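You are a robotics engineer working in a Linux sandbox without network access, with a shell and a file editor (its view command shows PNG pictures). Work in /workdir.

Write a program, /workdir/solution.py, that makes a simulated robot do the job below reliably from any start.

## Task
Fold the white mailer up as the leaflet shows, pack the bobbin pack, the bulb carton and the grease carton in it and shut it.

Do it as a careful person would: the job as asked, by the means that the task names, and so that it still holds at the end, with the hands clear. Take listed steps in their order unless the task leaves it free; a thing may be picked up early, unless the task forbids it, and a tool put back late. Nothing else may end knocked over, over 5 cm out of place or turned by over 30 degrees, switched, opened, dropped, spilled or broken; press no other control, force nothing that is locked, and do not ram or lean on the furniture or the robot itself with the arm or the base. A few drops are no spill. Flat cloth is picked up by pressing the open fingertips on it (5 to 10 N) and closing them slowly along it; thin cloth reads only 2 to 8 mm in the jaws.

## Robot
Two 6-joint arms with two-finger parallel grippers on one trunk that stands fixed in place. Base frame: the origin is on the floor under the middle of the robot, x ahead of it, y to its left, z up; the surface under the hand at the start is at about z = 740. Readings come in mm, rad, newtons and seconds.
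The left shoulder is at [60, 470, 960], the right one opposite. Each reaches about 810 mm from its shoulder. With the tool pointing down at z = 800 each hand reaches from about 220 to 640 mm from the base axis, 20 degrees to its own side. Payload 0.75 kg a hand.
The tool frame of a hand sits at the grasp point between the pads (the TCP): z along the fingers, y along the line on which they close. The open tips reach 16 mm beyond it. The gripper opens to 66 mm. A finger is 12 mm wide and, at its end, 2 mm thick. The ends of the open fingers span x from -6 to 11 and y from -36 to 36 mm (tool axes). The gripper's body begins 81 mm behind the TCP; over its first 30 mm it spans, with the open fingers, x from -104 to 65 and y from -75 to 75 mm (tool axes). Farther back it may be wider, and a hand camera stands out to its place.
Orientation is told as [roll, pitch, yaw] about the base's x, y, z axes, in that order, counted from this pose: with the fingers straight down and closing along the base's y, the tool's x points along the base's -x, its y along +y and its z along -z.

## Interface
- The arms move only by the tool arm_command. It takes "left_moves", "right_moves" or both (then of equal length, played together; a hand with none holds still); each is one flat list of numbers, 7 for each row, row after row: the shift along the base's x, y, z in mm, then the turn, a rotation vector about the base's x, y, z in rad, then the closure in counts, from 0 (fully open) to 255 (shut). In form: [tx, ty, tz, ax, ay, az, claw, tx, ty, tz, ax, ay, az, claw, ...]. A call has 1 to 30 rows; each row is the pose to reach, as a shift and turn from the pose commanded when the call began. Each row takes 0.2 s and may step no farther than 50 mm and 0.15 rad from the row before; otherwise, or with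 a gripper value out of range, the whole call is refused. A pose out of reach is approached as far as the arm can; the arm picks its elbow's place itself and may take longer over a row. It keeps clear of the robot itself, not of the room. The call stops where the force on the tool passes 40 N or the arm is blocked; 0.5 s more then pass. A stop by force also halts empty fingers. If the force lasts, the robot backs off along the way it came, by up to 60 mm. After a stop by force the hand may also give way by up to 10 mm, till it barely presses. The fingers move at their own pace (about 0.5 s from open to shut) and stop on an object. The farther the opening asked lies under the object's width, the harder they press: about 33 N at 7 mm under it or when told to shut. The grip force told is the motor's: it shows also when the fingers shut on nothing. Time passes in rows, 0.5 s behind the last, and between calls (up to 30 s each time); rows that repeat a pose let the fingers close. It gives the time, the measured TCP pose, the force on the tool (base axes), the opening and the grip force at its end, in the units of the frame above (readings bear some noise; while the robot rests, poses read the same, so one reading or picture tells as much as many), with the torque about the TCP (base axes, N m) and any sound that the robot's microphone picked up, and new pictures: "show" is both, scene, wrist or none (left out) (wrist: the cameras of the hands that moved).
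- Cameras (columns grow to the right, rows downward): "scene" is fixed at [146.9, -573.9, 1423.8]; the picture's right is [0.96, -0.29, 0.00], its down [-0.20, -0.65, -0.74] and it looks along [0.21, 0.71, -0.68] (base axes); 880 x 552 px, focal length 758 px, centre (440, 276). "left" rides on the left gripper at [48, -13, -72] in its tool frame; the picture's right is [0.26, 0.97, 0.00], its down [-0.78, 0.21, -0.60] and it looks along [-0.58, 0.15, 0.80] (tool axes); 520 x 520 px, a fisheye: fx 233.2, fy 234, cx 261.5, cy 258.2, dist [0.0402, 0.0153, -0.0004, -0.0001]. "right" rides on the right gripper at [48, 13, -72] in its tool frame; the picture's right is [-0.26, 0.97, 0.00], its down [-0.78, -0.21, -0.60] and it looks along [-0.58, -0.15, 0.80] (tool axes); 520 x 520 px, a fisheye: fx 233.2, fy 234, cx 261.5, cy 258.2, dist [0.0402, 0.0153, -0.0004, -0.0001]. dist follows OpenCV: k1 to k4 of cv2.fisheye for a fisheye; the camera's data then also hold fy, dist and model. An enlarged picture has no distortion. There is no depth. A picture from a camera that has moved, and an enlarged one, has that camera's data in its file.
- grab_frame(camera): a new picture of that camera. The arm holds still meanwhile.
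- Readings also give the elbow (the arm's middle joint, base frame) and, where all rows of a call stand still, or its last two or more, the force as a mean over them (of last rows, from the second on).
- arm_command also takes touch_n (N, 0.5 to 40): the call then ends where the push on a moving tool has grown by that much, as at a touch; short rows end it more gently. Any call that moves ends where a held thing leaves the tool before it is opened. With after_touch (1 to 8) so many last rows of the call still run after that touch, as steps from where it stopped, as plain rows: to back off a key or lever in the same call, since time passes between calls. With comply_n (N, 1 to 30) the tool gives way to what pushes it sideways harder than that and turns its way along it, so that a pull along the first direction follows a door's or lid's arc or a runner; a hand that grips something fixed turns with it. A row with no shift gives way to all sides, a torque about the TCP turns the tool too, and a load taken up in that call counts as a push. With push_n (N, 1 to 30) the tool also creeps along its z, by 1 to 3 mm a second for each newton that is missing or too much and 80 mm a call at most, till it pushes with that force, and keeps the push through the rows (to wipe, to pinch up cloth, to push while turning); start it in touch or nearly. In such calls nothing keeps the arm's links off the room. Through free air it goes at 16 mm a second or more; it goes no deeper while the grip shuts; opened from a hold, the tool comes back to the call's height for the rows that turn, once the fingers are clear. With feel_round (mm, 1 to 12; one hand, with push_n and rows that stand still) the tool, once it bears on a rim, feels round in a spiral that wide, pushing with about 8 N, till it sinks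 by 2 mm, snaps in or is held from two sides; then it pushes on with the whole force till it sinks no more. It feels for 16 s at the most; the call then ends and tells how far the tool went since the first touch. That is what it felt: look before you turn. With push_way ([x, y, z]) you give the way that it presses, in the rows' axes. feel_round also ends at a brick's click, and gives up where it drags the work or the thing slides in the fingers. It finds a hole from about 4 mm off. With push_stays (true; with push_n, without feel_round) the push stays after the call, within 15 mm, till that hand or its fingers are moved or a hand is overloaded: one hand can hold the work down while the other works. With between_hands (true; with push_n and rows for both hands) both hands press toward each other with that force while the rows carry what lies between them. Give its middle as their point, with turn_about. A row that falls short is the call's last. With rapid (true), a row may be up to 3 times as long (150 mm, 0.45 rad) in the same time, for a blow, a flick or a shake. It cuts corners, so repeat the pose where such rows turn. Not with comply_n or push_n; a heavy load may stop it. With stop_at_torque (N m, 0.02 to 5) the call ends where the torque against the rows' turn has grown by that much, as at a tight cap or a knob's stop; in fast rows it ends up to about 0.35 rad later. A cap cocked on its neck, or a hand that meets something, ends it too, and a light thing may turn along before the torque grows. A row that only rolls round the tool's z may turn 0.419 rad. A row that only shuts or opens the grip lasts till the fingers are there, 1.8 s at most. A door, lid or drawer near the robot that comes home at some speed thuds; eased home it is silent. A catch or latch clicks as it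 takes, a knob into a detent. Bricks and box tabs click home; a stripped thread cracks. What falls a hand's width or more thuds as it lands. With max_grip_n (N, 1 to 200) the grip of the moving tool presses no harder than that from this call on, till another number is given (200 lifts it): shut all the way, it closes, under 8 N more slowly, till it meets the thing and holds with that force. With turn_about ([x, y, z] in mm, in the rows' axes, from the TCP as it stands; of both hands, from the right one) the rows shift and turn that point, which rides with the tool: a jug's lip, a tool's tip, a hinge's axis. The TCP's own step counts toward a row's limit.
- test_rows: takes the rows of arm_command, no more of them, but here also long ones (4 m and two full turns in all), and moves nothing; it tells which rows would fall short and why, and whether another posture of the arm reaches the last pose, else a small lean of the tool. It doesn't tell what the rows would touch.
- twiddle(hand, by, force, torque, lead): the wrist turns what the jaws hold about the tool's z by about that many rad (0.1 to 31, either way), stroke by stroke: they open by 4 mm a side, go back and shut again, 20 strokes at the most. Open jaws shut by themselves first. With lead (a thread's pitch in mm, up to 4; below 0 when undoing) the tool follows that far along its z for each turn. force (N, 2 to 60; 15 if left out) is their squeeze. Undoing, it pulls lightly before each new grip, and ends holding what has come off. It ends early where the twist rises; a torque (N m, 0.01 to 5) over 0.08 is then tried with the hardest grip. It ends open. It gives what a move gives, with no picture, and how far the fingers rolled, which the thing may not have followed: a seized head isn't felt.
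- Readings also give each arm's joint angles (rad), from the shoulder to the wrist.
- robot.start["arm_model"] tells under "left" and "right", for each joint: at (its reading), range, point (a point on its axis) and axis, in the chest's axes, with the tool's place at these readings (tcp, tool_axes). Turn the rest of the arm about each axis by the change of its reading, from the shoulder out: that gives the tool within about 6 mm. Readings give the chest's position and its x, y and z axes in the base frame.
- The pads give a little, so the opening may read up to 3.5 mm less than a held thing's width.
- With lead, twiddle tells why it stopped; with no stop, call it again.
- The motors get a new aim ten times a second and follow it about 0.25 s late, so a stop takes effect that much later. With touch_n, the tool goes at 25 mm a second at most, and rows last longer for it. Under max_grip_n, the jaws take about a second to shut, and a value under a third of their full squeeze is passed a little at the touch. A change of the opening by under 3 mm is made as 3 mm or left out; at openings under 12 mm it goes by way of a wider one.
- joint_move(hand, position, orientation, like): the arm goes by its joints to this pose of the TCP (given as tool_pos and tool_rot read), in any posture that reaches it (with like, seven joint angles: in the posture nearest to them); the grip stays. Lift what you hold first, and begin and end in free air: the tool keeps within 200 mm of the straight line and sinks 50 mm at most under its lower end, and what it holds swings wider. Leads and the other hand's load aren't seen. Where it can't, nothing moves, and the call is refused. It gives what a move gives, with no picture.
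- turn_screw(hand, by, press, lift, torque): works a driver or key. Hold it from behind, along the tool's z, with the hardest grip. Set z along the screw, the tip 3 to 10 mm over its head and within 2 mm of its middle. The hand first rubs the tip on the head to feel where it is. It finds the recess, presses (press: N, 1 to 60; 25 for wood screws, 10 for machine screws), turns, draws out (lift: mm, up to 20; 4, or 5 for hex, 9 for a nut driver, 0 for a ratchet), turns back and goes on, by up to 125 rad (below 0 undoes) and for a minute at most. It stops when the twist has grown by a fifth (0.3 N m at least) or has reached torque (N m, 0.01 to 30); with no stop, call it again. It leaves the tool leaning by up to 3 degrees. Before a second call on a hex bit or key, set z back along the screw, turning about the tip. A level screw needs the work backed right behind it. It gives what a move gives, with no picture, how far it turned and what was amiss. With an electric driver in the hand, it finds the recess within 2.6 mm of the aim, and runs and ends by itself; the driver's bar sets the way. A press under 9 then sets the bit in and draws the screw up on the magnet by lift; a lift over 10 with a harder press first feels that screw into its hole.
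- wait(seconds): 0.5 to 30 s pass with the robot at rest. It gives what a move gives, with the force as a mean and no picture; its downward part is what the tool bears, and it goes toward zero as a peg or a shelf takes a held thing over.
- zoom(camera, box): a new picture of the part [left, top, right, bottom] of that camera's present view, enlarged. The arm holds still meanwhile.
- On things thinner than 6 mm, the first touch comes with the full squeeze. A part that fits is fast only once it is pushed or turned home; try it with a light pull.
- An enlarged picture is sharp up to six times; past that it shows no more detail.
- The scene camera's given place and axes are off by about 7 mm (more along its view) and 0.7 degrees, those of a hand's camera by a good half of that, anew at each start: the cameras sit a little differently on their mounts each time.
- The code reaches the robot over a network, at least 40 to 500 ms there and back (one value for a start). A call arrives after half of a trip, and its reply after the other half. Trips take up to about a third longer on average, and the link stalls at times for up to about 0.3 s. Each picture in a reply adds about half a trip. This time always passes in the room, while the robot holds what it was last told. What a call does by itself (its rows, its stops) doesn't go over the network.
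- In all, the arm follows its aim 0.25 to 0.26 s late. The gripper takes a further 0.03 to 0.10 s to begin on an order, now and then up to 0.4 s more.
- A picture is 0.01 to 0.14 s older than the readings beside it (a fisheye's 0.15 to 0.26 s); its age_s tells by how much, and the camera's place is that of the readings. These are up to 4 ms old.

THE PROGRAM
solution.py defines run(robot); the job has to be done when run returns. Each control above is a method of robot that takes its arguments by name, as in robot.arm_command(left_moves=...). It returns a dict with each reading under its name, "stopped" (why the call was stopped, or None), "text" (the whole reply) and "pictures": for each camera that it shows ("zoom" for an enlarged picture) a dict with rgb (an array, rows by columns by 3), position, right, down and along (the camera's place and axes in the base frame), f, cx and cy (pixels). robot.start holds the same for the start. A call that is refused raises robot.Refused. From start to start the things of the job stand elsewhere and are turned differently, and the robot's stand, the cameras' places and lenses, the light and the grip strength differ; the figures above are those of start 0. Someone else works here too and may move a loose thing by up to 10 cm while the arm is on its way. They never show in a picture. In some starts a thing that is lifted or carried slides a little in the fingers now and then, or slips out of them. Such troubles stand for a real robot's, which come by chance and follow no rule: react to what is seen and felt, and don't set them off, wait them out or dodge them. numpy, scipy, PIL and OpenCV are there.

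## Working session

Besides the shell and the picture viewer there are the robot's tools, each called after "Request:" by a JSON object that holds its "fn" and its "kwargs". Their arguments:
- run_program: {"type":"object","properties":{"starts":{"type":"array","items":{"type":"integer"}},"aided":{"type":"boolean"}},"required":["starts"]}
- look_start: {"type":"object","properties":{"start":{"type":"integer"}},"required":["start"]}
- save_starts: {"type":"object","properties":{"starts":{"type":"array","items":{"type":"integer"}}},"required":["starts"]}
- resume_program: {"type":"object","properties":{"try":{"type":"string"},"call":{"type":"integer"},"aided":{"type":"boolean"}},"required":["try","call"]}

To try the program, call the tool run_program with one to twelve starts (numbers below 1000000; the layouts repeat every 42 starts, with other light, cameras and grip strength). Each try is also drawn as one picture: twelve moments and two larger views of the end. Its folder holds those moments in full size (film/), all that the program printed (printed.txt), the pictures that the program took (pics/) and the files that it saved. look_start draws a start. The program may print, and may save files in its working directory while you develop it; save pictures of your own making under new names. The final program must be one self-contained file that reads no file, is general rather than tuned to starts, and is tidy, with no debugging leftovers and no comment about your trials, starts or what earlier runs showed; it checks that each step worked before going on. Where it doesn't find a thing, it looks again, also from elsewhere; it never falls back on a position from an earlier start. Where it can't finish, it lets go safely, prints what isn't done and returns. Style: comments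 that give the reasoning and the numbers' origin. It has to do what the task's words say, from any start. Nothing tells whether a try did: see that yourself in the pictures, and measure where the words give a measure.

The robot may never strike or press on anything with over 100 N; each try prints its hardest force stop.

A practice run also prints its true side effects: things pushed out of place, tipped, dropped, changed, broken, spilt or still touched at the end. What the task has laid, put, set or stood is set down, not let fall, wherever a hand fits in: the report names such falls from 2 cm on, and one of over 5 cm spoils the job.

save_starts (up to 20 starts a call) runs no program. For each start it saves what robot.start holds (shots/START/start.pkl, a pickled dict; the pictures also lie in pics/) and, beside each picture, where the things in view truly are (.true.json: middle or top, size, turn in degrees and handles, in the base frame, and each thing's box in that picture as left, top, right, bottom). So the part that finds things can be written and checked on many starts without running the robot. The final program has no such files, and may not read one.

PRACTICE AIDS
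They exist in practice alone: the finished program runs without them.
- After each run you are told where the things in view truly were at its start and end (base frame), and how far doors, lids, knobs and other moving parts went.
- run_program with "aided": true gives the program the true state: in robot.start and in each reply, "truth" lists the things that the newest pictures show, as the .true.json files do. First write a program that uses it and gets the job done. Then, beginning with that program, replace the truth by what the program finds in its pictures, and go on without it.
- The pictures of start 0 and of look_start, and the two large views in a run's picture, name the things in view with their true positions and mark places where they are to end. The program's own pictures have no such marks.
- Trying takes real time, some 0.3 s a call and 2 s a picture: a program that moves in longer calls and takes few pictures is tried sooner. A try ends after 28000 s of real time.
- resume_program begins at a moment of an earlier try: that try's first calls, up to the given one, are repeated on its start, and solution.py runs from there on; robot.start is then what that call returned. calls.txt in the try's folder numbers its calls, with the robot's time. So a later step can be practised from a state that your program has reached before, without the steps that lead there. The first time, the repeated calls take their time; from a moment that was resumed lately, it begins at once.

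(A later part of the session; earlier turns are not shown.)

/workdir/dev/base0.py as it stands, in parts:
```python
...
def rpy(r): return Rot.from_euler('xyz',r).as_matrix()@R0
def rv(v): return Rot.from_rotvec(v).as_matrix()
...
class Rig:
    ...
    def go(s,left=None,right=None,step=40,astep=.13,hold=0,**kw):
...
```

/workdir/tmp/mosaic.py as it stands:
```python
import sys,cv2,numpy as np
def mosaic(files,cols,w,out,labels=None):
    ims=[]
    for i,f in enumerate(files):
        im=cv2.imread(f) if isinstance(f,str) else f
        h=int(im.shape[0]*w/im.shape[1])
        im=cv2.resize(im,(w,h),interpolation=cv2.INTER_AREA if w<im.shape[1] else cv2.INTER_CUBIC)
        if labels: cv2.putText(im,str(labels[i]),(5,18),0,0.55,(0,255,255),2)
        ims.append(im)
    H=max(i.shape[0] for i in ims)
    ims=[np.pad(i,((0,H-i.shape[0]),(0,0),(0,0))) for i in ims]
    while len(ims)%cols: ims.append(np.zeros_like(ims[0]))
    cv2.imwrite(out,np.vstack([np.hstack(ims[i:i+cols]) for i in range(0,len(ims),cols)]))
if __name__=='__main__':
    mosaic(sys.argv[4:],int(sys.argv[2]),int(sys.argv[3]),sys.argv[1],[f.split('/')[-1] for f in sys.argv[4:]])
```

View /workdir/tmp/m.png

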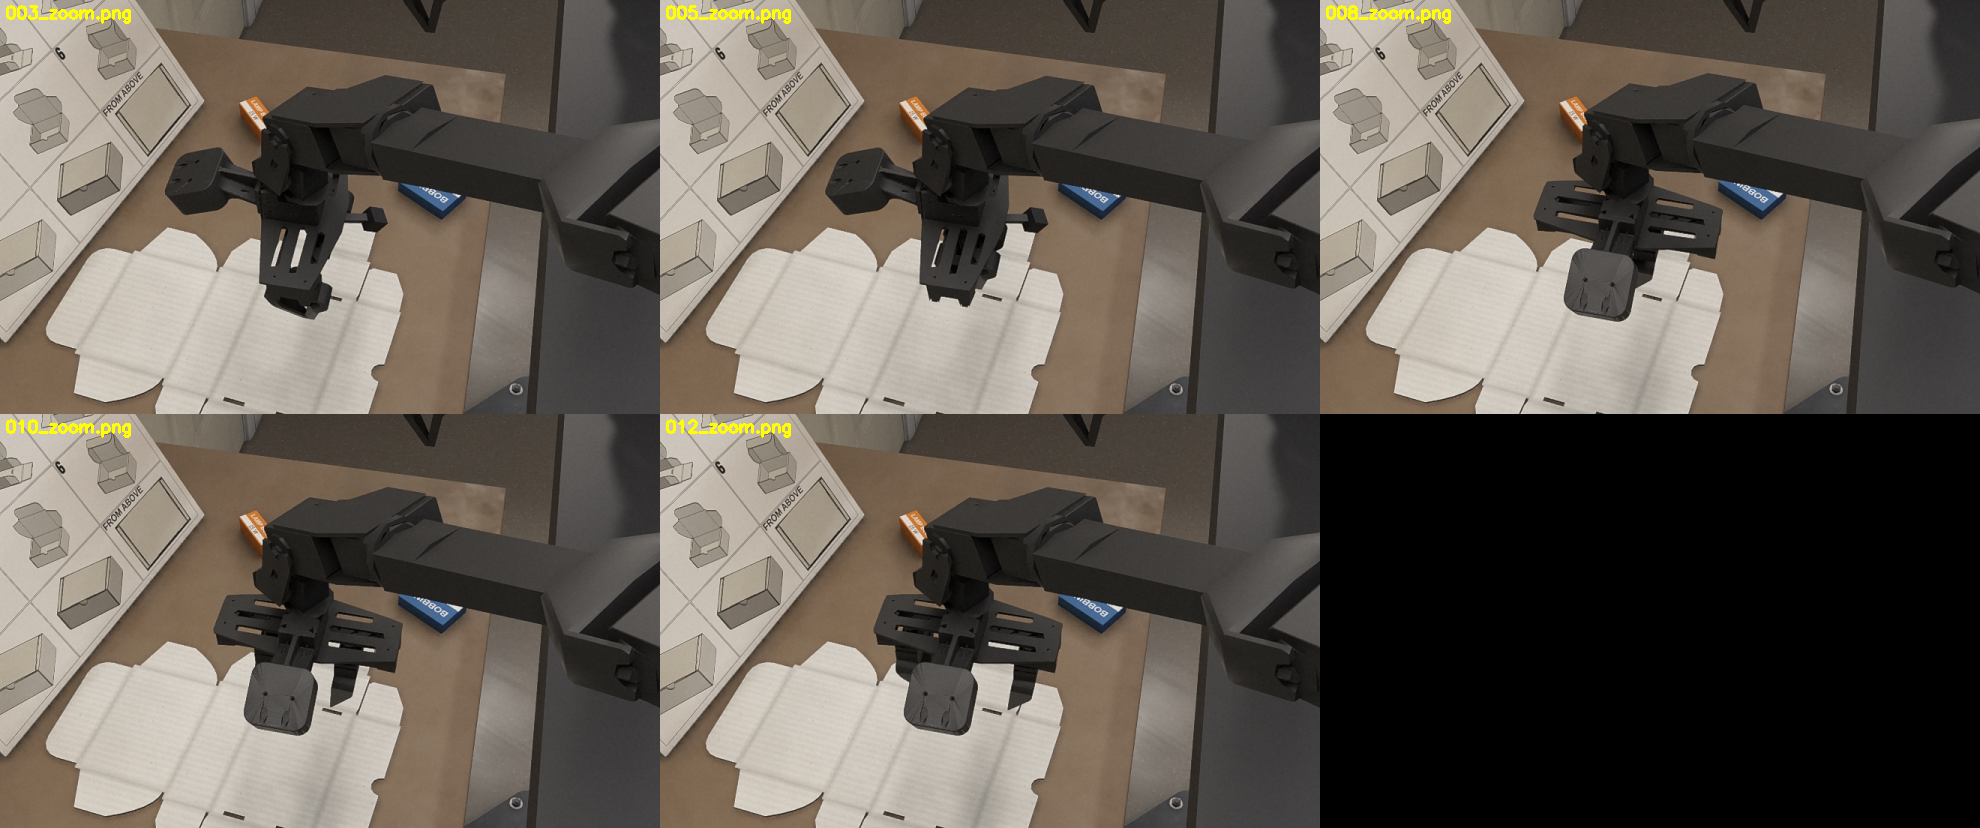

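```bash
cd /workdir/runs/006_start1/pics; python3 /workdir/tmp/mosaic.py /workdir/tmp/m.png 3 600 002_left.png 004_left.png 006_left.png 009_left.png 011_left.png 015_left.png
```

```text
(no output)
```

View /workdir/tmp/m.png

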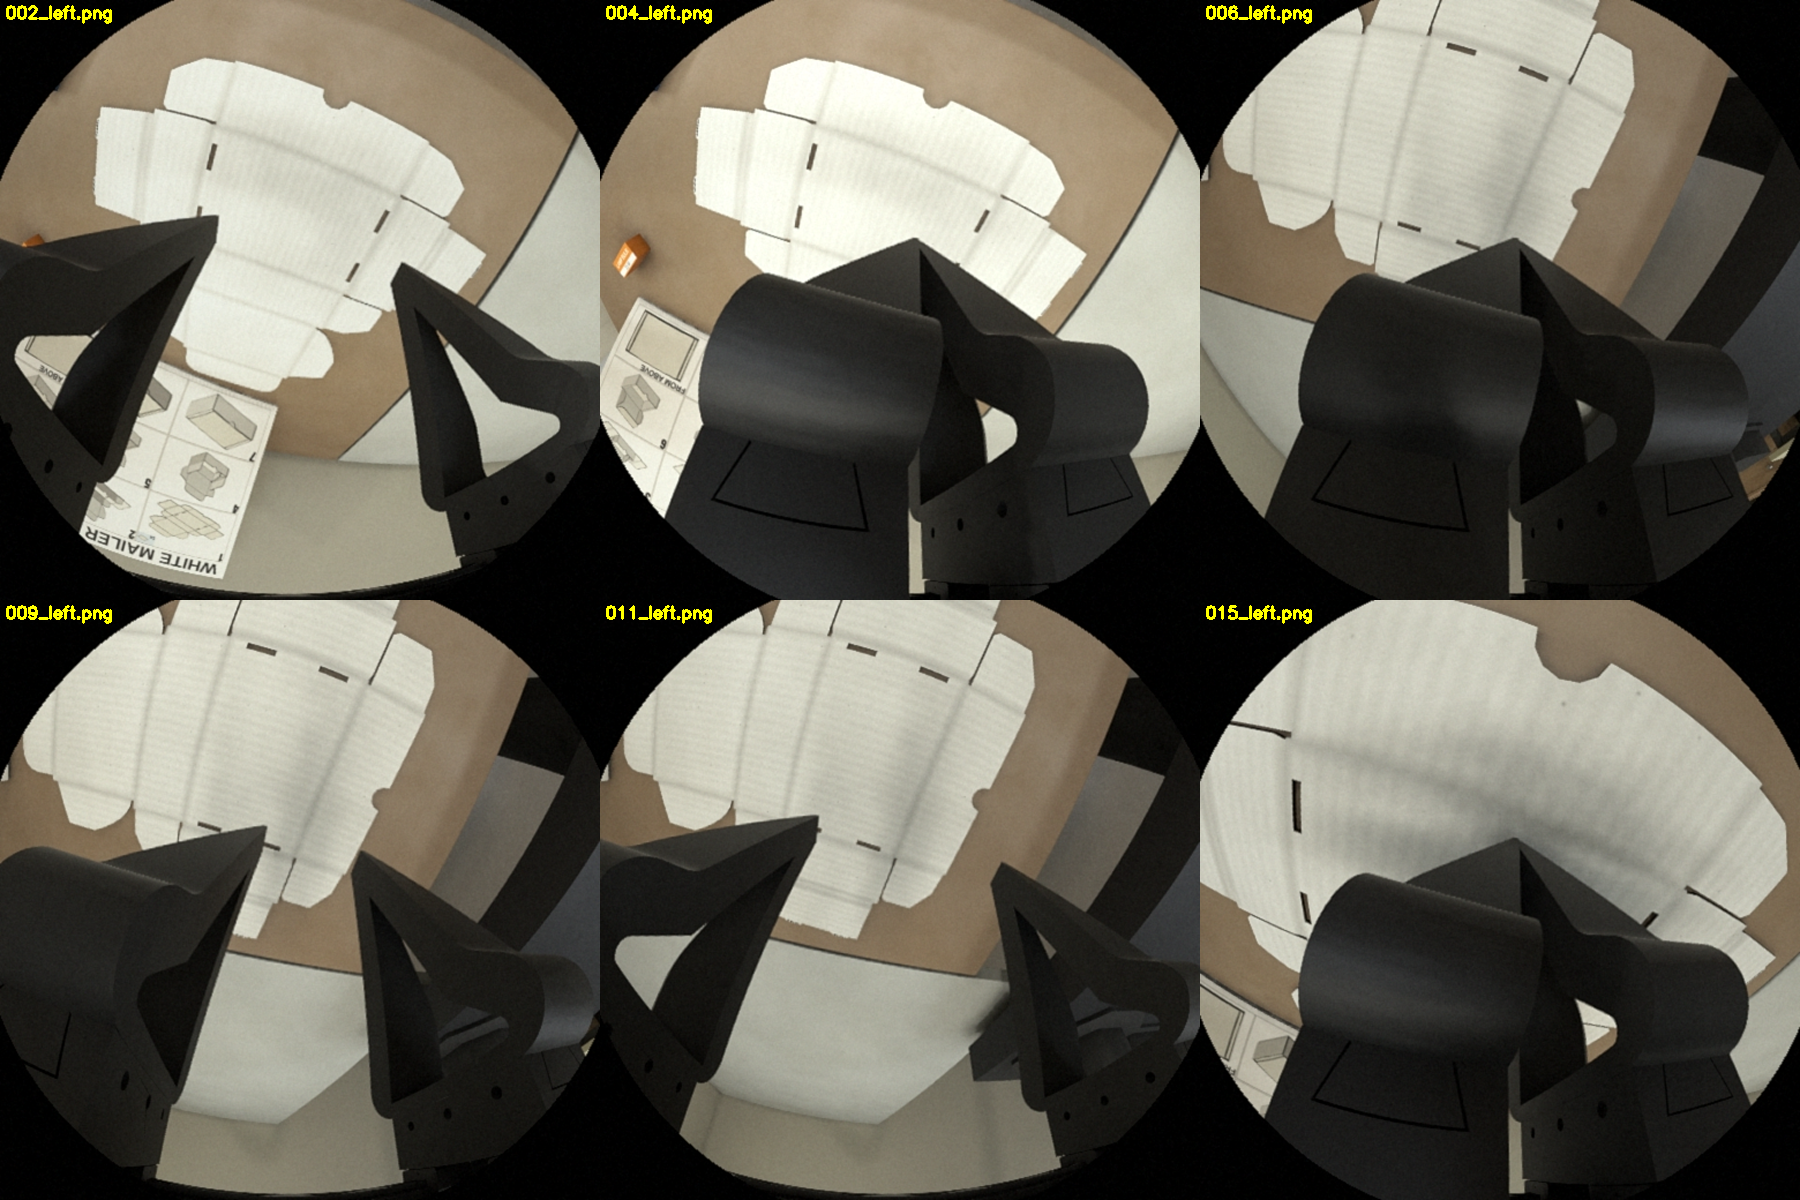

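```bash
cd /workdir; cat > tmp/cam.py <<'E'
import numpy as np,cv2,json
def load(png):
    c=json.load(open(png[:-3]+'json')); c={k:(np.array(v) if isinstance(v,list) else v) for k,v in c.items()}
    c['rgb']=cv2.imread(png)[:,:,::-1].copy(); return c
def proj(c,P):
    P=P-c['position']; x=P@c['right'];y=P@c['down'];z=P@c['along']
    if c.get('model')=='fisheye':
        r=np.hypot(x,y)+1e-9; t=np.arctan2(r,z); k=c['dist']; td=t*(1+k[0]*t**2+k[1]*t**4+k[2]*t**6+k[3]*t**8)
        return np.stack([c['cx']+c['f']*td*x/r,c['cy']+c['fy']*td*y/r],-1)
    z=np.maximum(z,1e-3)
    return np.stack([c['cx']+c['f']*x/z,c['cy']+c.get('fy',c['f'])*y/z],-1)
E
python3 - <<'E'
import sys; sys.path.insert(0,'/workdir/tmp')
from cam import *; from mosaic import mosaic
ims=[]
Y,X=np.meshgrid(np.arange(600,-550,-3.5),np.arange(900,50,-3.5))
P=np.stack([X,Y,X*0+740],-1)
for i in range(42):
    out=np.zeros(X.shape+(3,),'u1')
    for cn in ('scene','right','left'):
        c=load(f'/workdir/shots/{i}/pics/000_{cn}.png'); uv=proj(c,P).astype('f4')
        im=cv2.remap(c['rgb'],uv[...,0],uv[...,1],cv2.INTER_LINEAR)
        m=(out.max(2)<75)&(im.max(2)>out.max(2)); out[m]=im[m]
    out=out[:,:,::-1].copy()
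    for x in range(100,900,100): cv2.line(out,(0,int((900-x)/3.5)),(8,int((900-x)/3.5)),(0,255,0),1)
    cv2.drawMarker(out,(int(600/3.5),int(600/3.5)),(0,0,255),cv2.MARKER_CROSS,15,1)
    ims.append(out)
mosaic(ims,6,ims[0].shape[1],'/workdir/tmp/m.png',list(range(42)))
E
```

```text
(no output)
```

View /workdir/tmp/m.png

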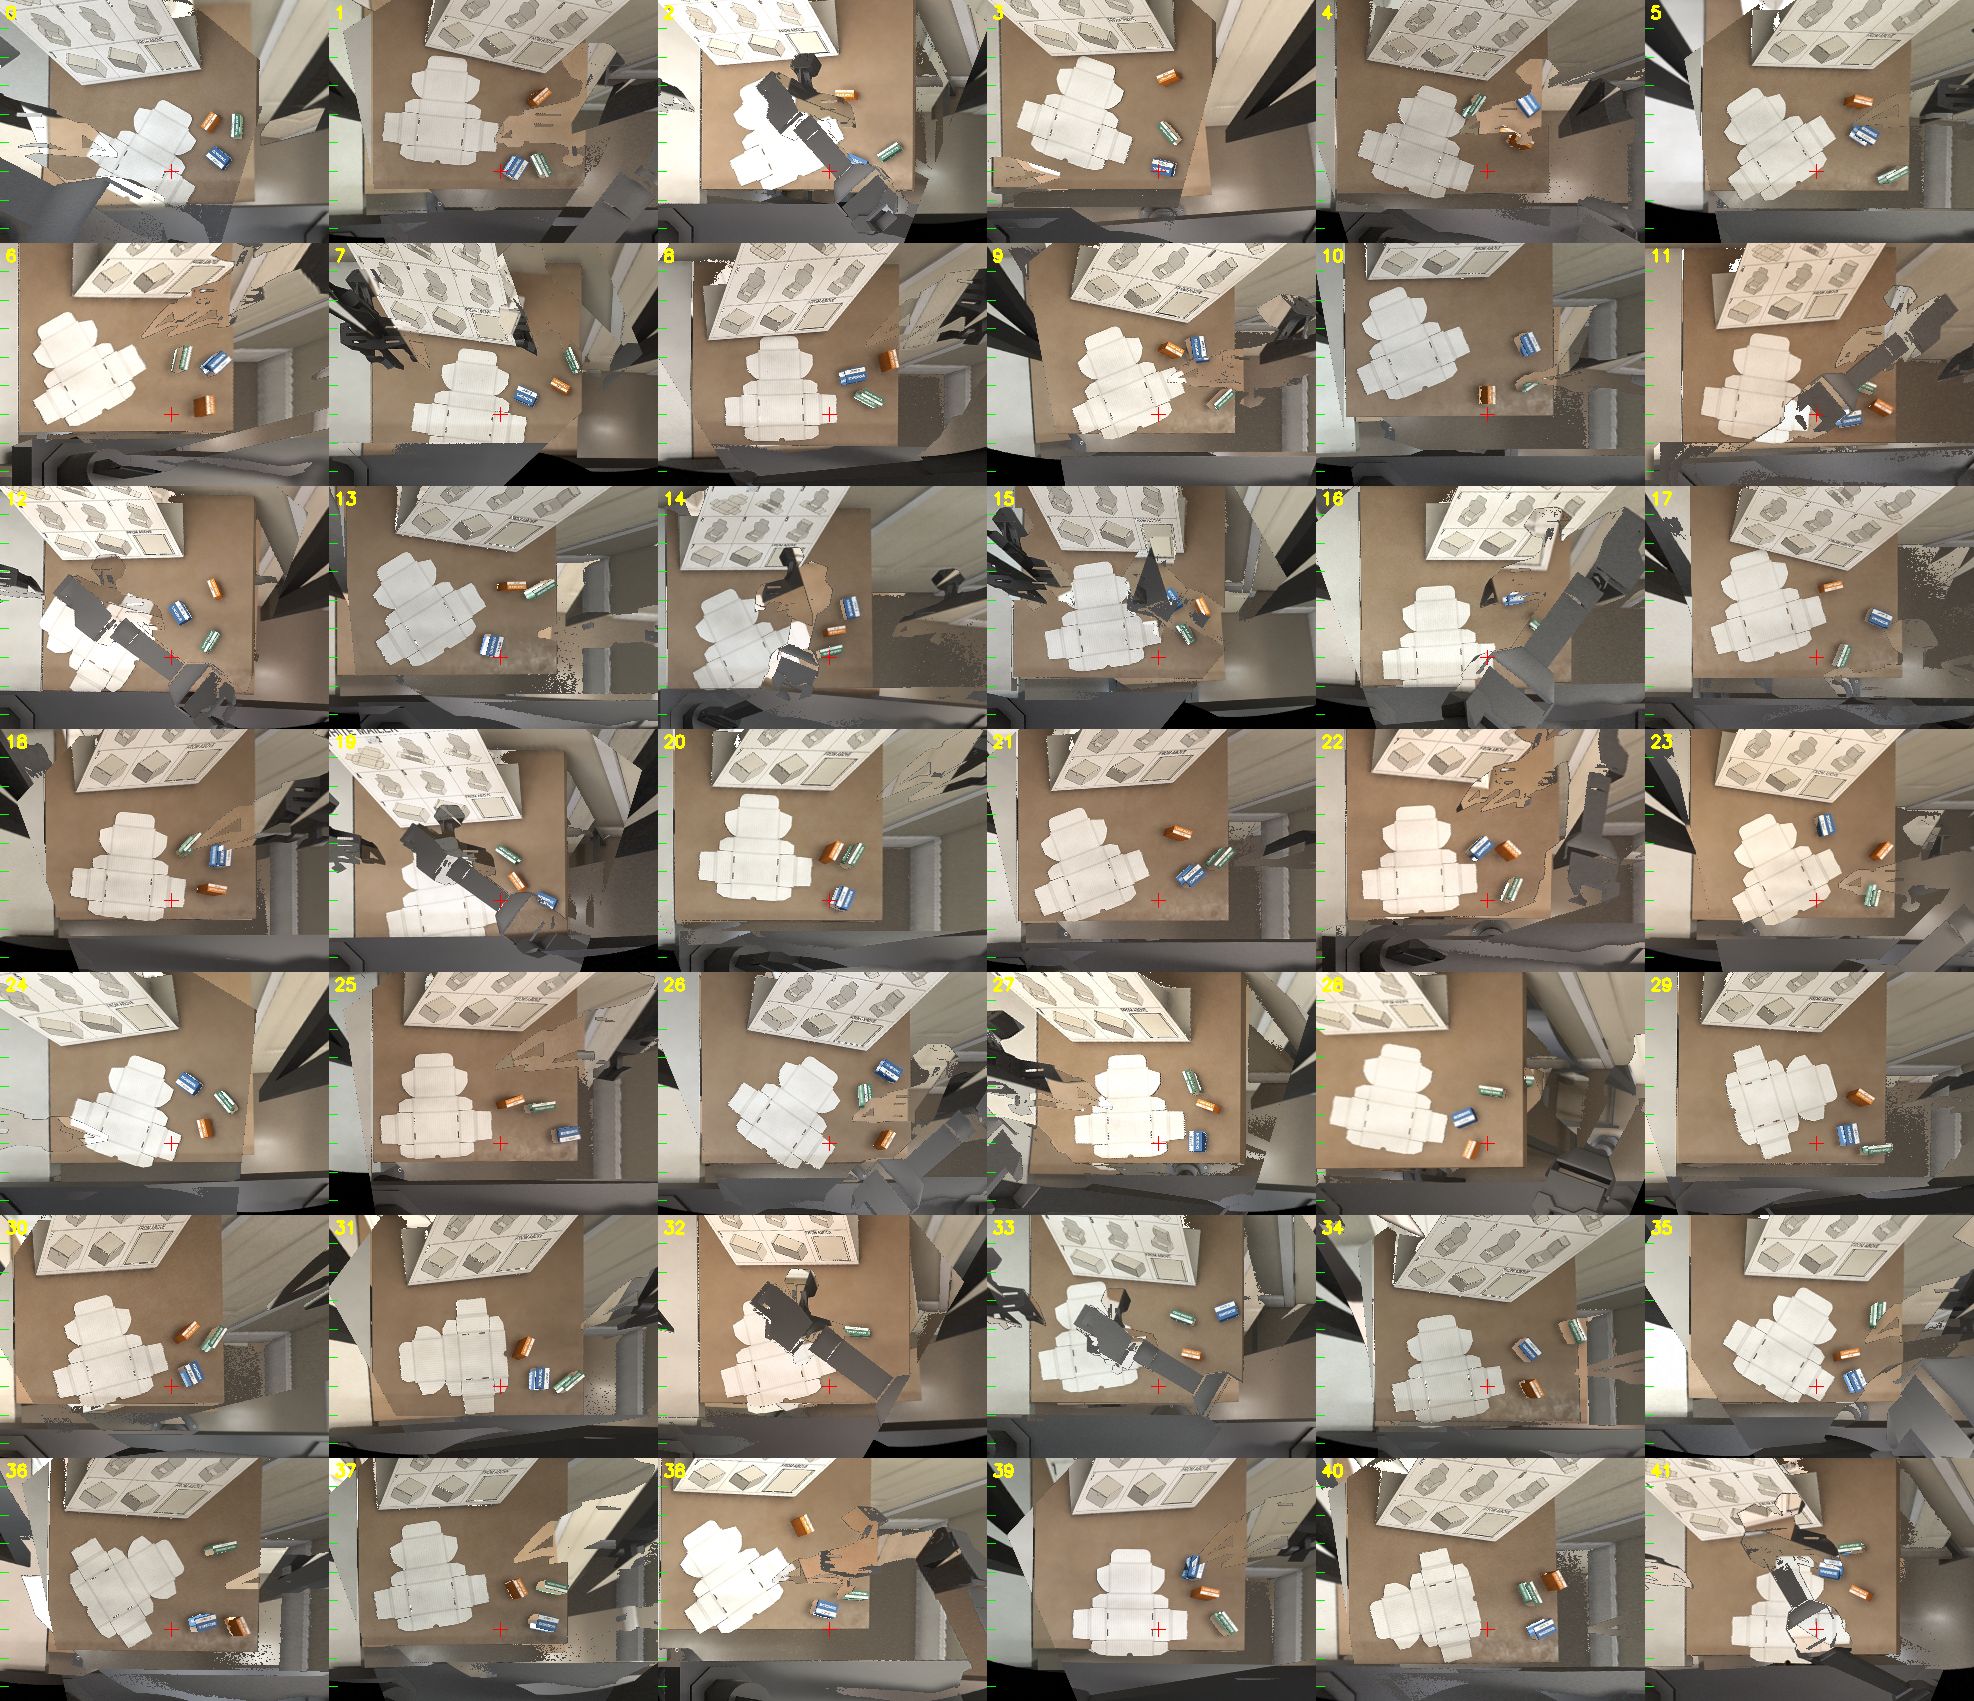

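```bash
cd /workdir; cat > dev/e2.py <<'E'
def run(robot):
    g=Rig(robot); A=np.array
    m=[t for t in robot.start['truth'] if t['name']=='white mailer'][0]; c=A(m['centre'])
    rng=np.random.default_rng(1)
    park={'left':(A([300.,400,1000]),rpy([0,0,0]),0),'right':(A([300.,-400,1000]),rpy([0,0,0]),0)}
    for h,s in(('left',1),('right',-1)):
        o='right' if h=='left' else 'left'
        g.go(**{o:park[o]})
        for k in range(22):
            tilt=A([-s*rng.uniform(0 if s>0 else .45,.85),rng.uniform(-.6,.3),0]); yaw=rng.uniform(-1.6,1.6)-s*.6
            R=rv(tilt)@rpy([0,0,yaw])
            p=A([c[0]+rng.uniform(-40,30),c[1]+(rng.uniform(-80,120) if s>0 else rng.uniform(-130,-30)),rng.uniform(800,880)])
            if k%3==0: g.go(**{h:(p+[0,0,40],R,0)})
            g.go(**{h:(p,R,0)},hold=2,show='wrist')
    g.go(right=park['right'])
    for r in g.log:
        for p in r.get('pictures',{}).values(): p['rgb']=p['rgb']
    pickle.dump(g.log,open('log.pkl','wb'))
E
cat dev/base0.py dev/e2.py > solution.py
```

```text
(no output)
```

Request:
{"fn": "run_program", "kwargs": {"starts": [39,9], "aided": true}}

```text
start 39: the program ran to its end; ended at 148 s after 63 calls; force stops 0; side effects: none; picture: runs/007_start39/film.png
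truly, at the start (base frame, mm): white mailer middle [320.0, 115.0, 741.0], turned -90.0 degrees; bobbin pack middle [511.0, -94.0, 748.0], turned -104.0 degrees; white mailer inside top [324.0, 115.0, 743.0], turned -90.0 degrees; bulb carton middle [423.0, -125.0, 753.0], turned 169.0 degrees; grease carton middle [324.0, -195.0, 750.0], turned -52.0 degrees; white mailer left back ear middle [399.0, 219.0, 741.0], turned to 0.0 degrees (shut 90.0, open 0.0); white mailer back wall middle [400.0, 115.0, 741.0], turned to -0.0 degrees (shut 90.0, open 0.0); white mailer left outer wall middle [319.0, 225.0, 741.0], turned to -0.0 degrees (shut 90.0, open 0.0); white mailer left lid wing middle [480.0, 207.0, 741.0], turned to 0.0 degrees (shut 90.0, open 0.0); white mailer left wall top middle [319.0, 255.0, 741.0], turned to 0.0 degrees (shut 90.0, open 0.0); white mailer lid middle [479.0, 115.0, 741.0], turned to -0.0 degrees (shut 90.0, open 0.0); white mailer left inner wall middle [319.0, 284.0, 741.0], turned to 0.0 degrees (shut 90.0, open 0.0); white mailer left front ear middle [240.0, 218.0, 741.0], turned to -0.0 degrees (shut 90.0, open 0.0); white mailer front wall middle [239.0, 115.0, 741.0], turned to -0.0 degrees (shut 90.0, open 0.0); white mailer right back ear middle [399.0, 12.0, 741.0], turned to 0.0 degrees (shut 90.0, open 0.0); white mailer right lid wing middle [480.0, 24.0, 741.0], turned to 0.0 degrees (shut 90.0, open 0.0)
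truly, at the end (base frame, mm): white mailer middle [320.0, 115.0, 741.0], turned -90.0 degrees; bobbin pack middle [511.0, -94.0, 748.0], turned -104.0 degrees; white mailer inside top [324.0, 115.0, 743.0], turned -90.0 degrees; bulb carton middle [423.0, -125.0, 753.0], turned 169.0 degrees; grease carton middle [324.0, -195.0, 750.0], turned -52.0 degrees; white mailer left inner wall middle [319.0, 284.0, 741.0], turned to 0.0 degrees (shut 90.0, open 0.0); white mailer left wall top middle [319.0, 255.0, 741.0], turned to 0.0 degrees (shut 90.0, open 0.0); white mailer left front ear middle [240.0, 218.0, 741.0], turned to -0.0 degrees (shut 90.0, open 0.0); white mailer left outer wall middle [319.0, 225.0, 741.0], turned to -0.0 degrees (shut 90.0, open 0.0); white mailer left back ear middle [399.0, 219.0, 741.0], turned to 0.0 degrees (shut 90.0, open 0.0); white mailer front wall middle [239.0, 115.0, 741.0], turned to -0.0 degrees (shut 90.0, open 0.0); white mailer left lid wing middle [480.0, 207.0, 741.0], turned to 0.0 degrees (shut 90.0, open 0.0); white mailer back wall middle [400.0, 115.0, 741.0], turned to -0.0 degrees (shut 90.0, open 0.0); white mailer lid middle [479.0, 115.0, 741.0], turned to -0.0 degrees (shut 90.0, open 0.0); white mailer right front ear middle [241.0, 12.0, 741.0], turned to -0.0 degrees (shut 90.0, open 0.0); white mailer right outer wall middle [320.0, 5.0, 741.0], turned to -0.0 degrees (shut 90.0, open 0.0)
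truly, parts that move: white mailer left back ear turns from 90 (shut) to 0 (open) degrees: 0 at the start, 0 to 0 on the way, 0 at the end; white mailer back wall turns from 90 (shut) to 0 (open) degrees: -0 at the start, -0 to -0 on the way, -0 at the end; white mailer left outer wall turns from 90 (shut) to 0 (open) degrees: -0 at the start, -0 to -0 on the way, -0 at the end; white mailer left lid wing turns from 90 (shut) to 0 (open) degrees: 0 at the start, 0 to 0 on the way, 0 at the end; white mailer left wall top turns from 90 (shut) to 0 (open) degrees: 0 at the start, 0 to 0 on the way, 0 at the end; white mailer lid turns from 90 (shut) to 0 (open) degrees: -0 at the start, -0 to -0 on the way, -0 at the end; white mailer left inner wall turns from 90 (shut) to 0 (open) degrees: 0 at the start, 0 to 0 on the way, 0 at the end; white mailer left front ear turns from 90 (shut) to 0 (open) degrees: -0 at the start, -0 to -0 on the way, -0 at the end
5] F [-8.1, -9.9, 1.1] None
right cmd [305.185  49.151 830.479] err [-1.485  0.149  2.421] [0.325 1.034 0.381] F [0.6, 2.2, 2.9] None
right cmd [314.55   82.16  822.837] err [ 0.15  -6.16  -4.337] [-1.684 -0.465 -0.681] F [-3.1, -7.0, 1.0] None
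right cmd [343.35  -13.317 824.281] err [-1.65  -1.383 -9.581] [-0.952 -0.008 -0.763] F [5.1, 7.3, -6.0] None
right cmd [322.398  65.604 890.425] err [ -0.098  -7.004 -12.525] [-1.534  1.87   0.546] F [-1.2, -1.4, 1.0] None
right cmd [322.398  65.604 850.425] err [ 2.502 -2.504  2.175] [-0.154  1.002  0.558] F [1.1, 2.0, 2.0] None
right cmd [311.277  22.185 838.166] err [10.023 30.415  0.534] [-12.644 -95.446  99.237] F [0.5, -0.8, -2.6] None
right cmd [307.144  64.166 848.411] err [ 5.556 30.034  6.189] [-17.96  -71.1   100.371] F [-4.7, -6.7, 3.8] None
right cmd [300.133  63.276 860.101] err [12.067 32.324 -5.001] [  2.138 -96.128  82.974] F [-6.2, -8.4, 3.4] None
right cmd [300.133  63.276 820.101] err [12.967 32.524 26.599] [  1.824 -95.349  83.421] F [-4.4, -9.8, 3.5] None
right cmd [334.173  37.922 848.926] err [12.727 33.678 26.474] [ 26.137 -63.79  106.546] F [-9.5, -12.9, 0.2] None
right cmd [319.94    0.856 876.162] err [17.96  34.944 19.138] [-52.697 -60.903  98.724] F [4.3, 11.0, -3.8] None
right cmd [330.216  12.631 850.731] err [12.784 33.469 26.169] [-26.946 -57.14  111.174] F [-6.4, -12.3, -0.3] None
right cmd [330.216  12.631 810.731] err [14.384 37.669 32.469] [-26.666 -57.888 110.513] F [1.2, 3.2, 4.2] None
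right cmd [317.588  30.104 876.584] err [16.212 30.596 12.216] [-62.207 -49.69  100.16 ] F [0.9, 2.2, -5.0] None
right cmd [339.152  78.875 801.809] err [ 7.848 28.225 38.291] [  1.871 -92.043  69.628] F [-6.3, -8.6, 3.2] None
right cmd [321.967  11.036 861.147] err [11.133 27.464 34.353] [-40.73  -40.739 101.797] F [-3.9, -9.0, -2.5] None
right cmd [321.967  11.036 821.147] err [12.433 30.064 45.453] [-39.945 -41.788 100.915] F [0.1, 2.5, 2.4] None
right cmd [325.547  45.651 802.724] err [11.753 32.649 46.376] [-57.183 -69.722  73.493] F [0.9, 3.1, 2.9] None
right cmd [306.996 -13.017 806.549] err [10.804 29.617 31.951] [-10.102 -56.048 100.686] F [5.6, 11.3, -3.7] None
right cmd [341.917  16.666 841.717] err [15.283 27.934 29.683] [-39.305 -58.136  91.277] F [6.5, 11.6, -2.9] None
right cmd [341.917  16.666 801.717] err [15.683 29.634 46.483] [-39.539 -59.858  91.064] F [0.7, 1.8, 2.3] None
right cmd [ 300. -400. 1000.] err [13.4 32.7 42.2] [-14.037   4.996 114.762] F [-0.7, -0.7, -4.9] None

start 9: the program ran to its end; ended at 166 s after 63 calls; force stops 0; side effects: none; picture: runs/007_start9/film.png
truly, at the start (base frame, mm): white mailer middle [351.0, 98.0, 741.0], turned -68.0 degrees; bobbin pack middle [534.0, -134.0, 748.0], turned -82.0 degrees; white mailer inside top [354.0, 99.0, 743.0], turned -68.0 degrees; bulb carton middle [522.0, -40.0, 753.0], turned 152.0 degrees; grease carton middle [355.0, -218.0, 750.0], turned 43.0 degrees; white mailer left back ear middle [385.0, 224.0, 741.0], turned to 0.0 degrees (shut 90.0, open 0.0); white mailer back wall middle [425.0, 128.0, 741.0], turned to -0.0 degrees (shut 90.0, open 0.0); white mailer left outer wall middle [309.0, 200.0, 741.0], turned to -0.0 degrees (shut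 90.0, open 0.0); white mailer left wall top middle [298.0, 228.0, 741.0], turned to 0.0 degrees (shut 90.0, open 0.0); white mailer left lid wing middle [465.0, 243.0, 741.0], turned to 0.0 degrees (shut 90.0, open 0.0); white mailer lid middle [498.0, 158.0, 741.0], turned to -0.0 degrees (shut 90.0, open 0.0); white mailer left inner wall middle [287.0, 255.0, 741.0], turned to 0.0 degrees (shut 90.0, open 0.0); white mailer left front ear middle [238.0, 164.0, 741.0], turned to -0.0 degrees (shut 90.0, open 0.0); white mailer front wall middle [276.0, 68.0, 741.0], turned to 0.0 degrees (shut 90.0, open 0.0); white mailer right back ear middle [463.0, 32.0, 741.0], turned to 0.0 degrees (shut 90.0, open 0.0); white mailer right inner wall middle [414.0, -59.0, 741.0], turned to 0.0 degrees (shut 90.0, open 0.0)
truly, at the end (base frame, mm): white mailer middle [351.0, 98.0, 741.0], turned -68.0 degrees; bobbin pack middle [534.0, -134.0, 748.0], turned -82.0 degrees; white mailer inside top [354.0, 99.0, 743.0], turned -68.0 degrees; bulb carton middle [522.0, -40.0, 753.0], turned 152.0 degrees; grease carton middle [355.0, -218.0, 750.0], turned 43.0 degrees; white mailer left inner wall middle [287.0, 255.0, 741.0], turned to 0.0 degrees (shut 90.0, open 0.0); white mailer left wall top middle [298.0, 228.0, 741.0], turned to 0.0 degrees (shut 90.0, open 0.0); white mailer left outer wall middle [309.0, 200.0, 741.0], turned to -0.0 degrees (shut 90.0, open 0.0); white mailer left front ear middle [238.0, 164.0, 741.0], turned to -0.0 degrees (shut 90.0, open 0.0); white mailer left back ear middle [385.0, 224.0, 741.0], turned to 0.0 degrees (shut 90.0, open 0.0); white mailer left lid wing middle [465.0, 243.0, 741.0], turned to 0.0 degrees (shut 90.0, open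 0.0); white mailer front wall middle [276.0, 68.0, 741.0], turned to 0.0 degrees (shut 90.0, open 0.0); white mailer back wall middle [425.0, 128.0, 741.0], turned to -0.0 degrees (shut 90.0, open 0.0); white mailer lid middle [498.0, 158.0, 741.0], turned to -0.0 degrees (shut 90.0, open 0.0); white mailer tuck flap middle [568.0, 186.0, 741.0], turned to -0.0 degrees (shut 90.0, open 0.0); white mailer right inner wall middle [414.0, -59.0, 741.0], turned to 0.0 degrees (shut 90.0, open 0.0)
truly, parts that move: white mailer left back ear turns from 90 (shut) to 0 (open) degrees: 0 at the start, 0 to 0 on the way, 0 at the end; white mailer back wall turns from 90 (shut) to 0 (open) degrees: -0 at the start, -0 to -0 on the way, -0 at the end; white mailer left outer wall turns from 90 (shut) to 0 (open) degrees: -0 at the start, -0 to -0 on the way, -0 at the end; white mailer left wall top turns from 90 (shut) to 0 (open) degrees: 0 at the start, 0 to 0 on the way, 0 at the end; white mailer left lid wing turns from 90 (shut) to 0 (open) degrees: 0 at the start, 0 to 0 on the way, 0 at the end; white mailer lid turns from 90 (shut) to 0 (open) degrees: -0 at the start, -0 to -0 on the way, -0 at the end; white mailer left inner wall turns from 90 (shut) to 0 (open) degrees: 0 at the start, 0 to 0 on the way, 0 at the end; white mailer left front ear turns from 90 (shut) to 0 (open) degrees: -0 at the start, -0 to -0 on the way, -0 at the end
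  32.151 870.479] err [-4.685 -2.351 -1.979] [-0.089  1.933 -0.04 ] F [-7.9, -8.3, 1.9] None
right cmd [336.185  32.151 830.479] err [-1.985 -0.251  2.821] [0.499 1.253 0.341] F [1.2, 1.0, 3.6] None
right cmd [345.55   65.16  822.837] err [-0.65  -7.56  -8.337] [-2.017 -0.253 -0.822] F [-2.7, -6.3, 0.5] None
right cmd [374.35  -30.317 824.281] err [-2.95  -2.683 -9.081] [-0.863  0.263 -0.646] F [5.8, 6.6, -5.0] None
right cmd [353.398  48.604 890.425] err [  0.302  -6.604 -13.625] [-1.408  1.689  0.754] F [0.5, 0.3, -1.6] None
right cmd [353.398  48.604 850.425] err [ 2.902 -2.204  2.375] [0.135 0.894 0.765] F [0.6, -0.5, 3.3] None
right cmd [342.277   5.185 838.166] err [-1.977 -0.085  2.534] [-1.112 -1.065 -0.255] F [-0.1, 1.1, 2.8] None
right cmd [338.144  47.166 848.411] err [ 2.356 -4.066 -2.811] [-0.144  0.447 -0.036] F [4.2, 3.8, 1.1] None
right cmd [331.133  46.276 860.101] err [-3.833 -3.376 -2.601] [-0.184  0.843  0.105] F [-5.8, -6.4, 2.8] None
right cmd [331.133  46.276 820.101] err [-3.233 -0.676  0.799] [0.298 0.82  0.206] F [-1.8, -1.9, 3.4] None
right cmd [365.173  20.922 848.926] err [-4.873 -1.422 -2.026] [0.156 0.859 0.168] F [-7.9, -9.5, 1.1] None
right cmd [350.94  -16.144 876.162] err [  0.26   -3.956 -10.462] [-0.807  1.412  0.162] F [5.5, 8.4, -3.8] None
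right cmd [361.216  -4.369 850.731] err [-5.016 -2.931 -1.131] [-1.051 -0.654  0.214] F [-6.2, -6.9, 1.6] None
right cmd [361.216  -4.369 810.731] err [-2.416 -0.031  3.069] [-0.368 -0.702 -0.324] F [0.9, 0.5, 3.3] None
right cmd [348.588  13.104 876.584] err [ -0.188  -3.104 -11.584] [-1.243 -0.122 -0.431] F [4.8, 8.2, -3.3] None
right cmd [370.152  61.875 801.809] err [-6.852 -2.375 -2.909] [0.213 1.177 0.474] F [-7.3, -7.9, 3.1] None
right cmd [352.967  -5.964 861.147] err [ -0.767  -8.636 -15.447] [-2.171  0.129 -0.891] F [0.9, -0.1, -4.9] None
right cmd [352.967  -5.964 821.147] err [ 2.433 -2.536  2.653] [-0.546 -1.038 -1.02 ] F [1.2, 0.6, 3.4] None
right cmd [356.547  28.651 802.724] err [ 2.253 -2.151  3.076] [0.603 0.579 0.575] F [1.3, 1.7, 2.6] None
right cmd [337.996 -30.017 806.549] err [-4.396 -1.983 -8.049] [-1.16  -0.055 -0.462] F [5.4, 7.4, -5.7] None
right cmd [372.917  -0.334 841.717] err [ -2.417  -9.566 -16.117] [-1.006  1.432 -0.683] F [1.6, 0.9, -3.4] None
right cmd [372.917  -0.334 801.717] err [ 1.483 -3.166  3.183] [ 0.646  0.002 -0.397] F [1.6, 1.1, 4.4] None
right cmd [ 300. -400. 1000.] err [-2.3  1.4 -1.3] [ 0.516  0.4   -0.231] F [-0.3, 1.6, -4.5] None
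```

```bash
cd /workdir; ls runs runs/*start39; head -c 2500 runs/*start39/printed.txt
```

```text
runs:
002_start1
005_start1
006_start1
007_start39
007_start9

runs/007_start39:
calls.txt
film
film.png
log.pkl
pics
printed.txt
solution.py
right cmd [ 300. -400. 1000.] err [0.3 3.2 5.6] [ 0.515 -0.287 -0.171] F [5.9, 2.9, 1.7] None
left cmd [346.405  97.366 873.866] err [-4.205  2.434  0.334] [ 0.511  2.023 -0.163] F [-7.6, 4.9, 1.6] None
left cmd [346.405  97.366 833.866] err [-0.105 -0.966  4.934] [-0.203  1.278 -0.274] F [1.6, -1.9, 3.5] None
left cmd [281.929 185.703 843.051] err [0.471 0.997 2.349] [-0.455  0.151 -0.136] F [3.8, -3.4, -5.1] None
left cmd [311.745  61.808 832.249] err [-0.445  3.892 -0.149] [-0.172  1.403  0.03 ] F [-4.8, 6.5, 1.4] None
left cmd [299.629 132.038 918.459] err [ 2.071  0.562 -2.359] [ 0.43  -0.205 -0.146] F [4.6, -6.8, -1.5] None
left cmd [299.629 132.038 878.459] err [1.571 1.462 6.941] [-0.407 -0.884  0.042] F [2.5, -1.4, 3.3] None
left cmd [299.382  67.13  877.594] err [-4.382  2.97   1.506] [-0.135  0.742  0.008] F [-4.4, 3.5, 2.7] None
left cmd [334.368 157.601 873.384] err [ -4.568 -12.801   0.316] [-2.776  3.365 -3.988] F [6.6, -4.9, -2.9] None
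left cmd [284.364 163.266 908.211] err [-6.664 -8.566  4.089] [-1.919  6.415 -0.285] F [-4.8, 7.4, -1.2] None
left cmd [284.364 163.266 868.211] err [ -3.264 -13.366   9.889] [-2.334  5.945 -0.374] F [1.2, -1.5, 3.6] None
left cmd [315.665 137.178 860.242] err [ -4.965 -13.578   4.558] [-4.755 -0.453 -2.104] F [2.6, -3.5, -1.3] None
left cmd [335.097  73.323 864.189] err [-26.197  50.877  -0.489] [-29.301 -17.431  28.621] F [-0.4, 1.0, -0.7] None
left cmd [340.29  210.307 877.753] err [-29.09  -83.407 -14.953] [-21.492   6.804 -10.094] F [4.4, -6.4, -1.9] None
left cmd [340.29  210.307 837.753] err [-27.59  -85.207  -9.853] [-22.137   6.086 -10.086] F [0.9, -1.1, 3.3] None
left cmd [330.394 202.114 822.55 ] err [-30.794 -79.214 -13.85 ] [-11.851  20.034  -9.924] F [-3.8, 5.6, 2.7] None
left cmd [347.457  65.105 838.577] err [-33.657 -80.205 -17.277] [-22.054  11.375   0.214] F [-6.6, 9.2, 2.5] None
left cmd [281.714 169.692 913.527] err [-28.714 -85.592 -17.627] [ -8.934  18.932 -15.217] F [5.7, -5.9, -3.4] None
left cmd [281.714 169.692 873.527] err [-29.014 -85.992 -10.227] [ -9.575  17.955 -15.768] F [1.5, -1.6, 4.3] None
left cmd [297.189 188.703 816.934] err [-34.489 -84.203 -11.734] [-15.901  18.283  -7.787] F [-5.0, 3.2, 4.0] None
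left cmd [291.516 110.029 825.339] err [-30.016 -83.129 -16.439] [-19.432   5.125 -14.592] F [2.3, -3.6, -2.3] None
left cmd [280.408  87.499 873.695] err [-31.208 -78.999 -24.495] [ 6.98  24.51  -9.136] F [-0.3, 2.8, -4.5] None
left cmd [280.408  87.499 833.695] err [-28.108
```

```bash
cd /workdir; python3 - <<'E'
import pickle
for d in ('007_start39','007_start9'):
    L=pickle.load(open(f'runs/{d}/log.pkl','rb'))
    for i,r in enumerate(L):
        ex=[l for l in r['text'].split('\n') if not l.startswith(('time_s','left_','right_','chest','left joints','right joints'))]
        if ex: print(d,i,ex,r['left_joint angles'],r['right_joint angles'])
print([k for k in r])
E
```

```text
007_start39 9 ["left hand out of reach, approached as far as the arm can: row 5 (row 5: the arm can't take that pose from this posture; short by 15.0 mm and 0.105 rad)"] [0.871, 0.12, 0.0, 2.267, 0.134, 0.099, 0.492] [0.288, -0.347, 0.0, 2.114, 0.01, 1.374, 0.286]
007_start39 13 ["left hand out of reach, approached as far as the arm can: row 1 (row 1: the arm can't take that pose from this posture; short by 9.0 mm and 0.105 rad)"] [0.908, 0.157, 0.0, 2.281, 1.356, 0.087, 0.031] [0.286, -0.349, 0.0, 2.115, 0.01, 1.374, 0.286]
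007_start39 14 ["left hand out of reach, approached as far as the arm can: row 1 (row 1: the arm can't take that pose from this posture; short by 16.0 mm and 0.105 rad)"] [0.909, 0.157, 0.0, 2.288, 1.484, 0.063, -0.08] [0.286, -0.349, 0.0, 2.115, 0.01, 1.374, 0.286]
007_start39 47 ["right hand out of reach, approached as far as the arm can: row 4 (row 4: the arm can't take that pose from this posture; short by 2.0 mm and 0.14 rad)"] [0.335, -0.178, 0.0, 2.086, 0.401, 1.461, 0.295] [1.105, 0.588, 0.0, 1.728, 2.361, 0.01, -2.594]
007_start39 48 ['right hand out of reach, approached as far as the arm can: row 14 (row 14: joint 6 at its end (1 is at the shoulder); short by 1.0 mm and 0.122 rad)'] [0.333, -0.178, 0.0, 2.086, 0.401, 1.461, 0.295] [1.049, 0.667, 0.0, 1.524, 1.185, 0.342, -3.065]
007_start39 49 ['right hand out of reach, approached as far as the arm can: row 1 (row 1: joint 6 at its end (1 is at the shoulder); short by 2.0 mm and 0.105 rad)'] [0.333, -0.178, 0.0, 2.086, 0.401, 1.461, 0.295] [1.044, 0.674, 0.0, 1.513, 1.197, 0.368, -3.075]
007_start39 50 ['right hand out of reach, approached as far as the arm can: row 1 (row 1: joint 6 at its end (1 is at the shoulder); short by 31.0 mm and 0.017 rad)'] [0.333, -0.178, 0.0, 2.086, 0.401, 1.461, 0.295] [1.044, 0.693, 0.0, 1.501, 1.178, 0.368, -3.054]
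007_start39 56 ['right hand out of reach, approached as far as the arm can: row 11 (row 11: joint 6 at its end (1 is at the shoulder); short by 7.0 mm and 0.105 rad)'] [0.333, -0.18, 0.0, 2.086, 0.401, 1.461, 0.295] [1.009, 0.771, 0.0, 1.391, 1.18, 0.358, -3.065]
007_start9 21 ['left hand out of reach, approached as far as the arm can: row 6 (row 6: joint 4 at its end (1 is at the shoulder); short by 8.0 mm and 0.07 rad)'] [0.93, 0.349, 0.0, 2.302, 3.047, 0.377, -1.703] [0.278, -0.34, 0.0, 2.107, 0.014, 1.374, 0.274]
007_start9 24 ["left hand out of reach, approached as far as the arm can: row 1 (row 1: the arm can't take that pose from this posture; short by 18.0 mm and 0.122 rad)"] [1.018, 0.323, 0.0, 2.129, 1.85, -0.056, -1.806] [0.278, -0.34, 0.0, 2.107, 0.012, 1.374, 0.274]
['stopped', 'text', 'time_s', 'left_tool_pos', 'left_tool_rot', 'left_wrist_force', 'left_torque', 'left_grip_width', 'left_grasp_force', 'left_joint angles', 'left_elbow', 'right_tool_pos', 'right_tool_rot', 'right_wrist_force', 'right_torque', 'right_grip_width', 'right_grasp_force', 'right_joint angles', 'right_elbow', "right joints allow a turn about the tool's z of", 'chest position', 'chest axes', 'truth', 'pictures']
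```

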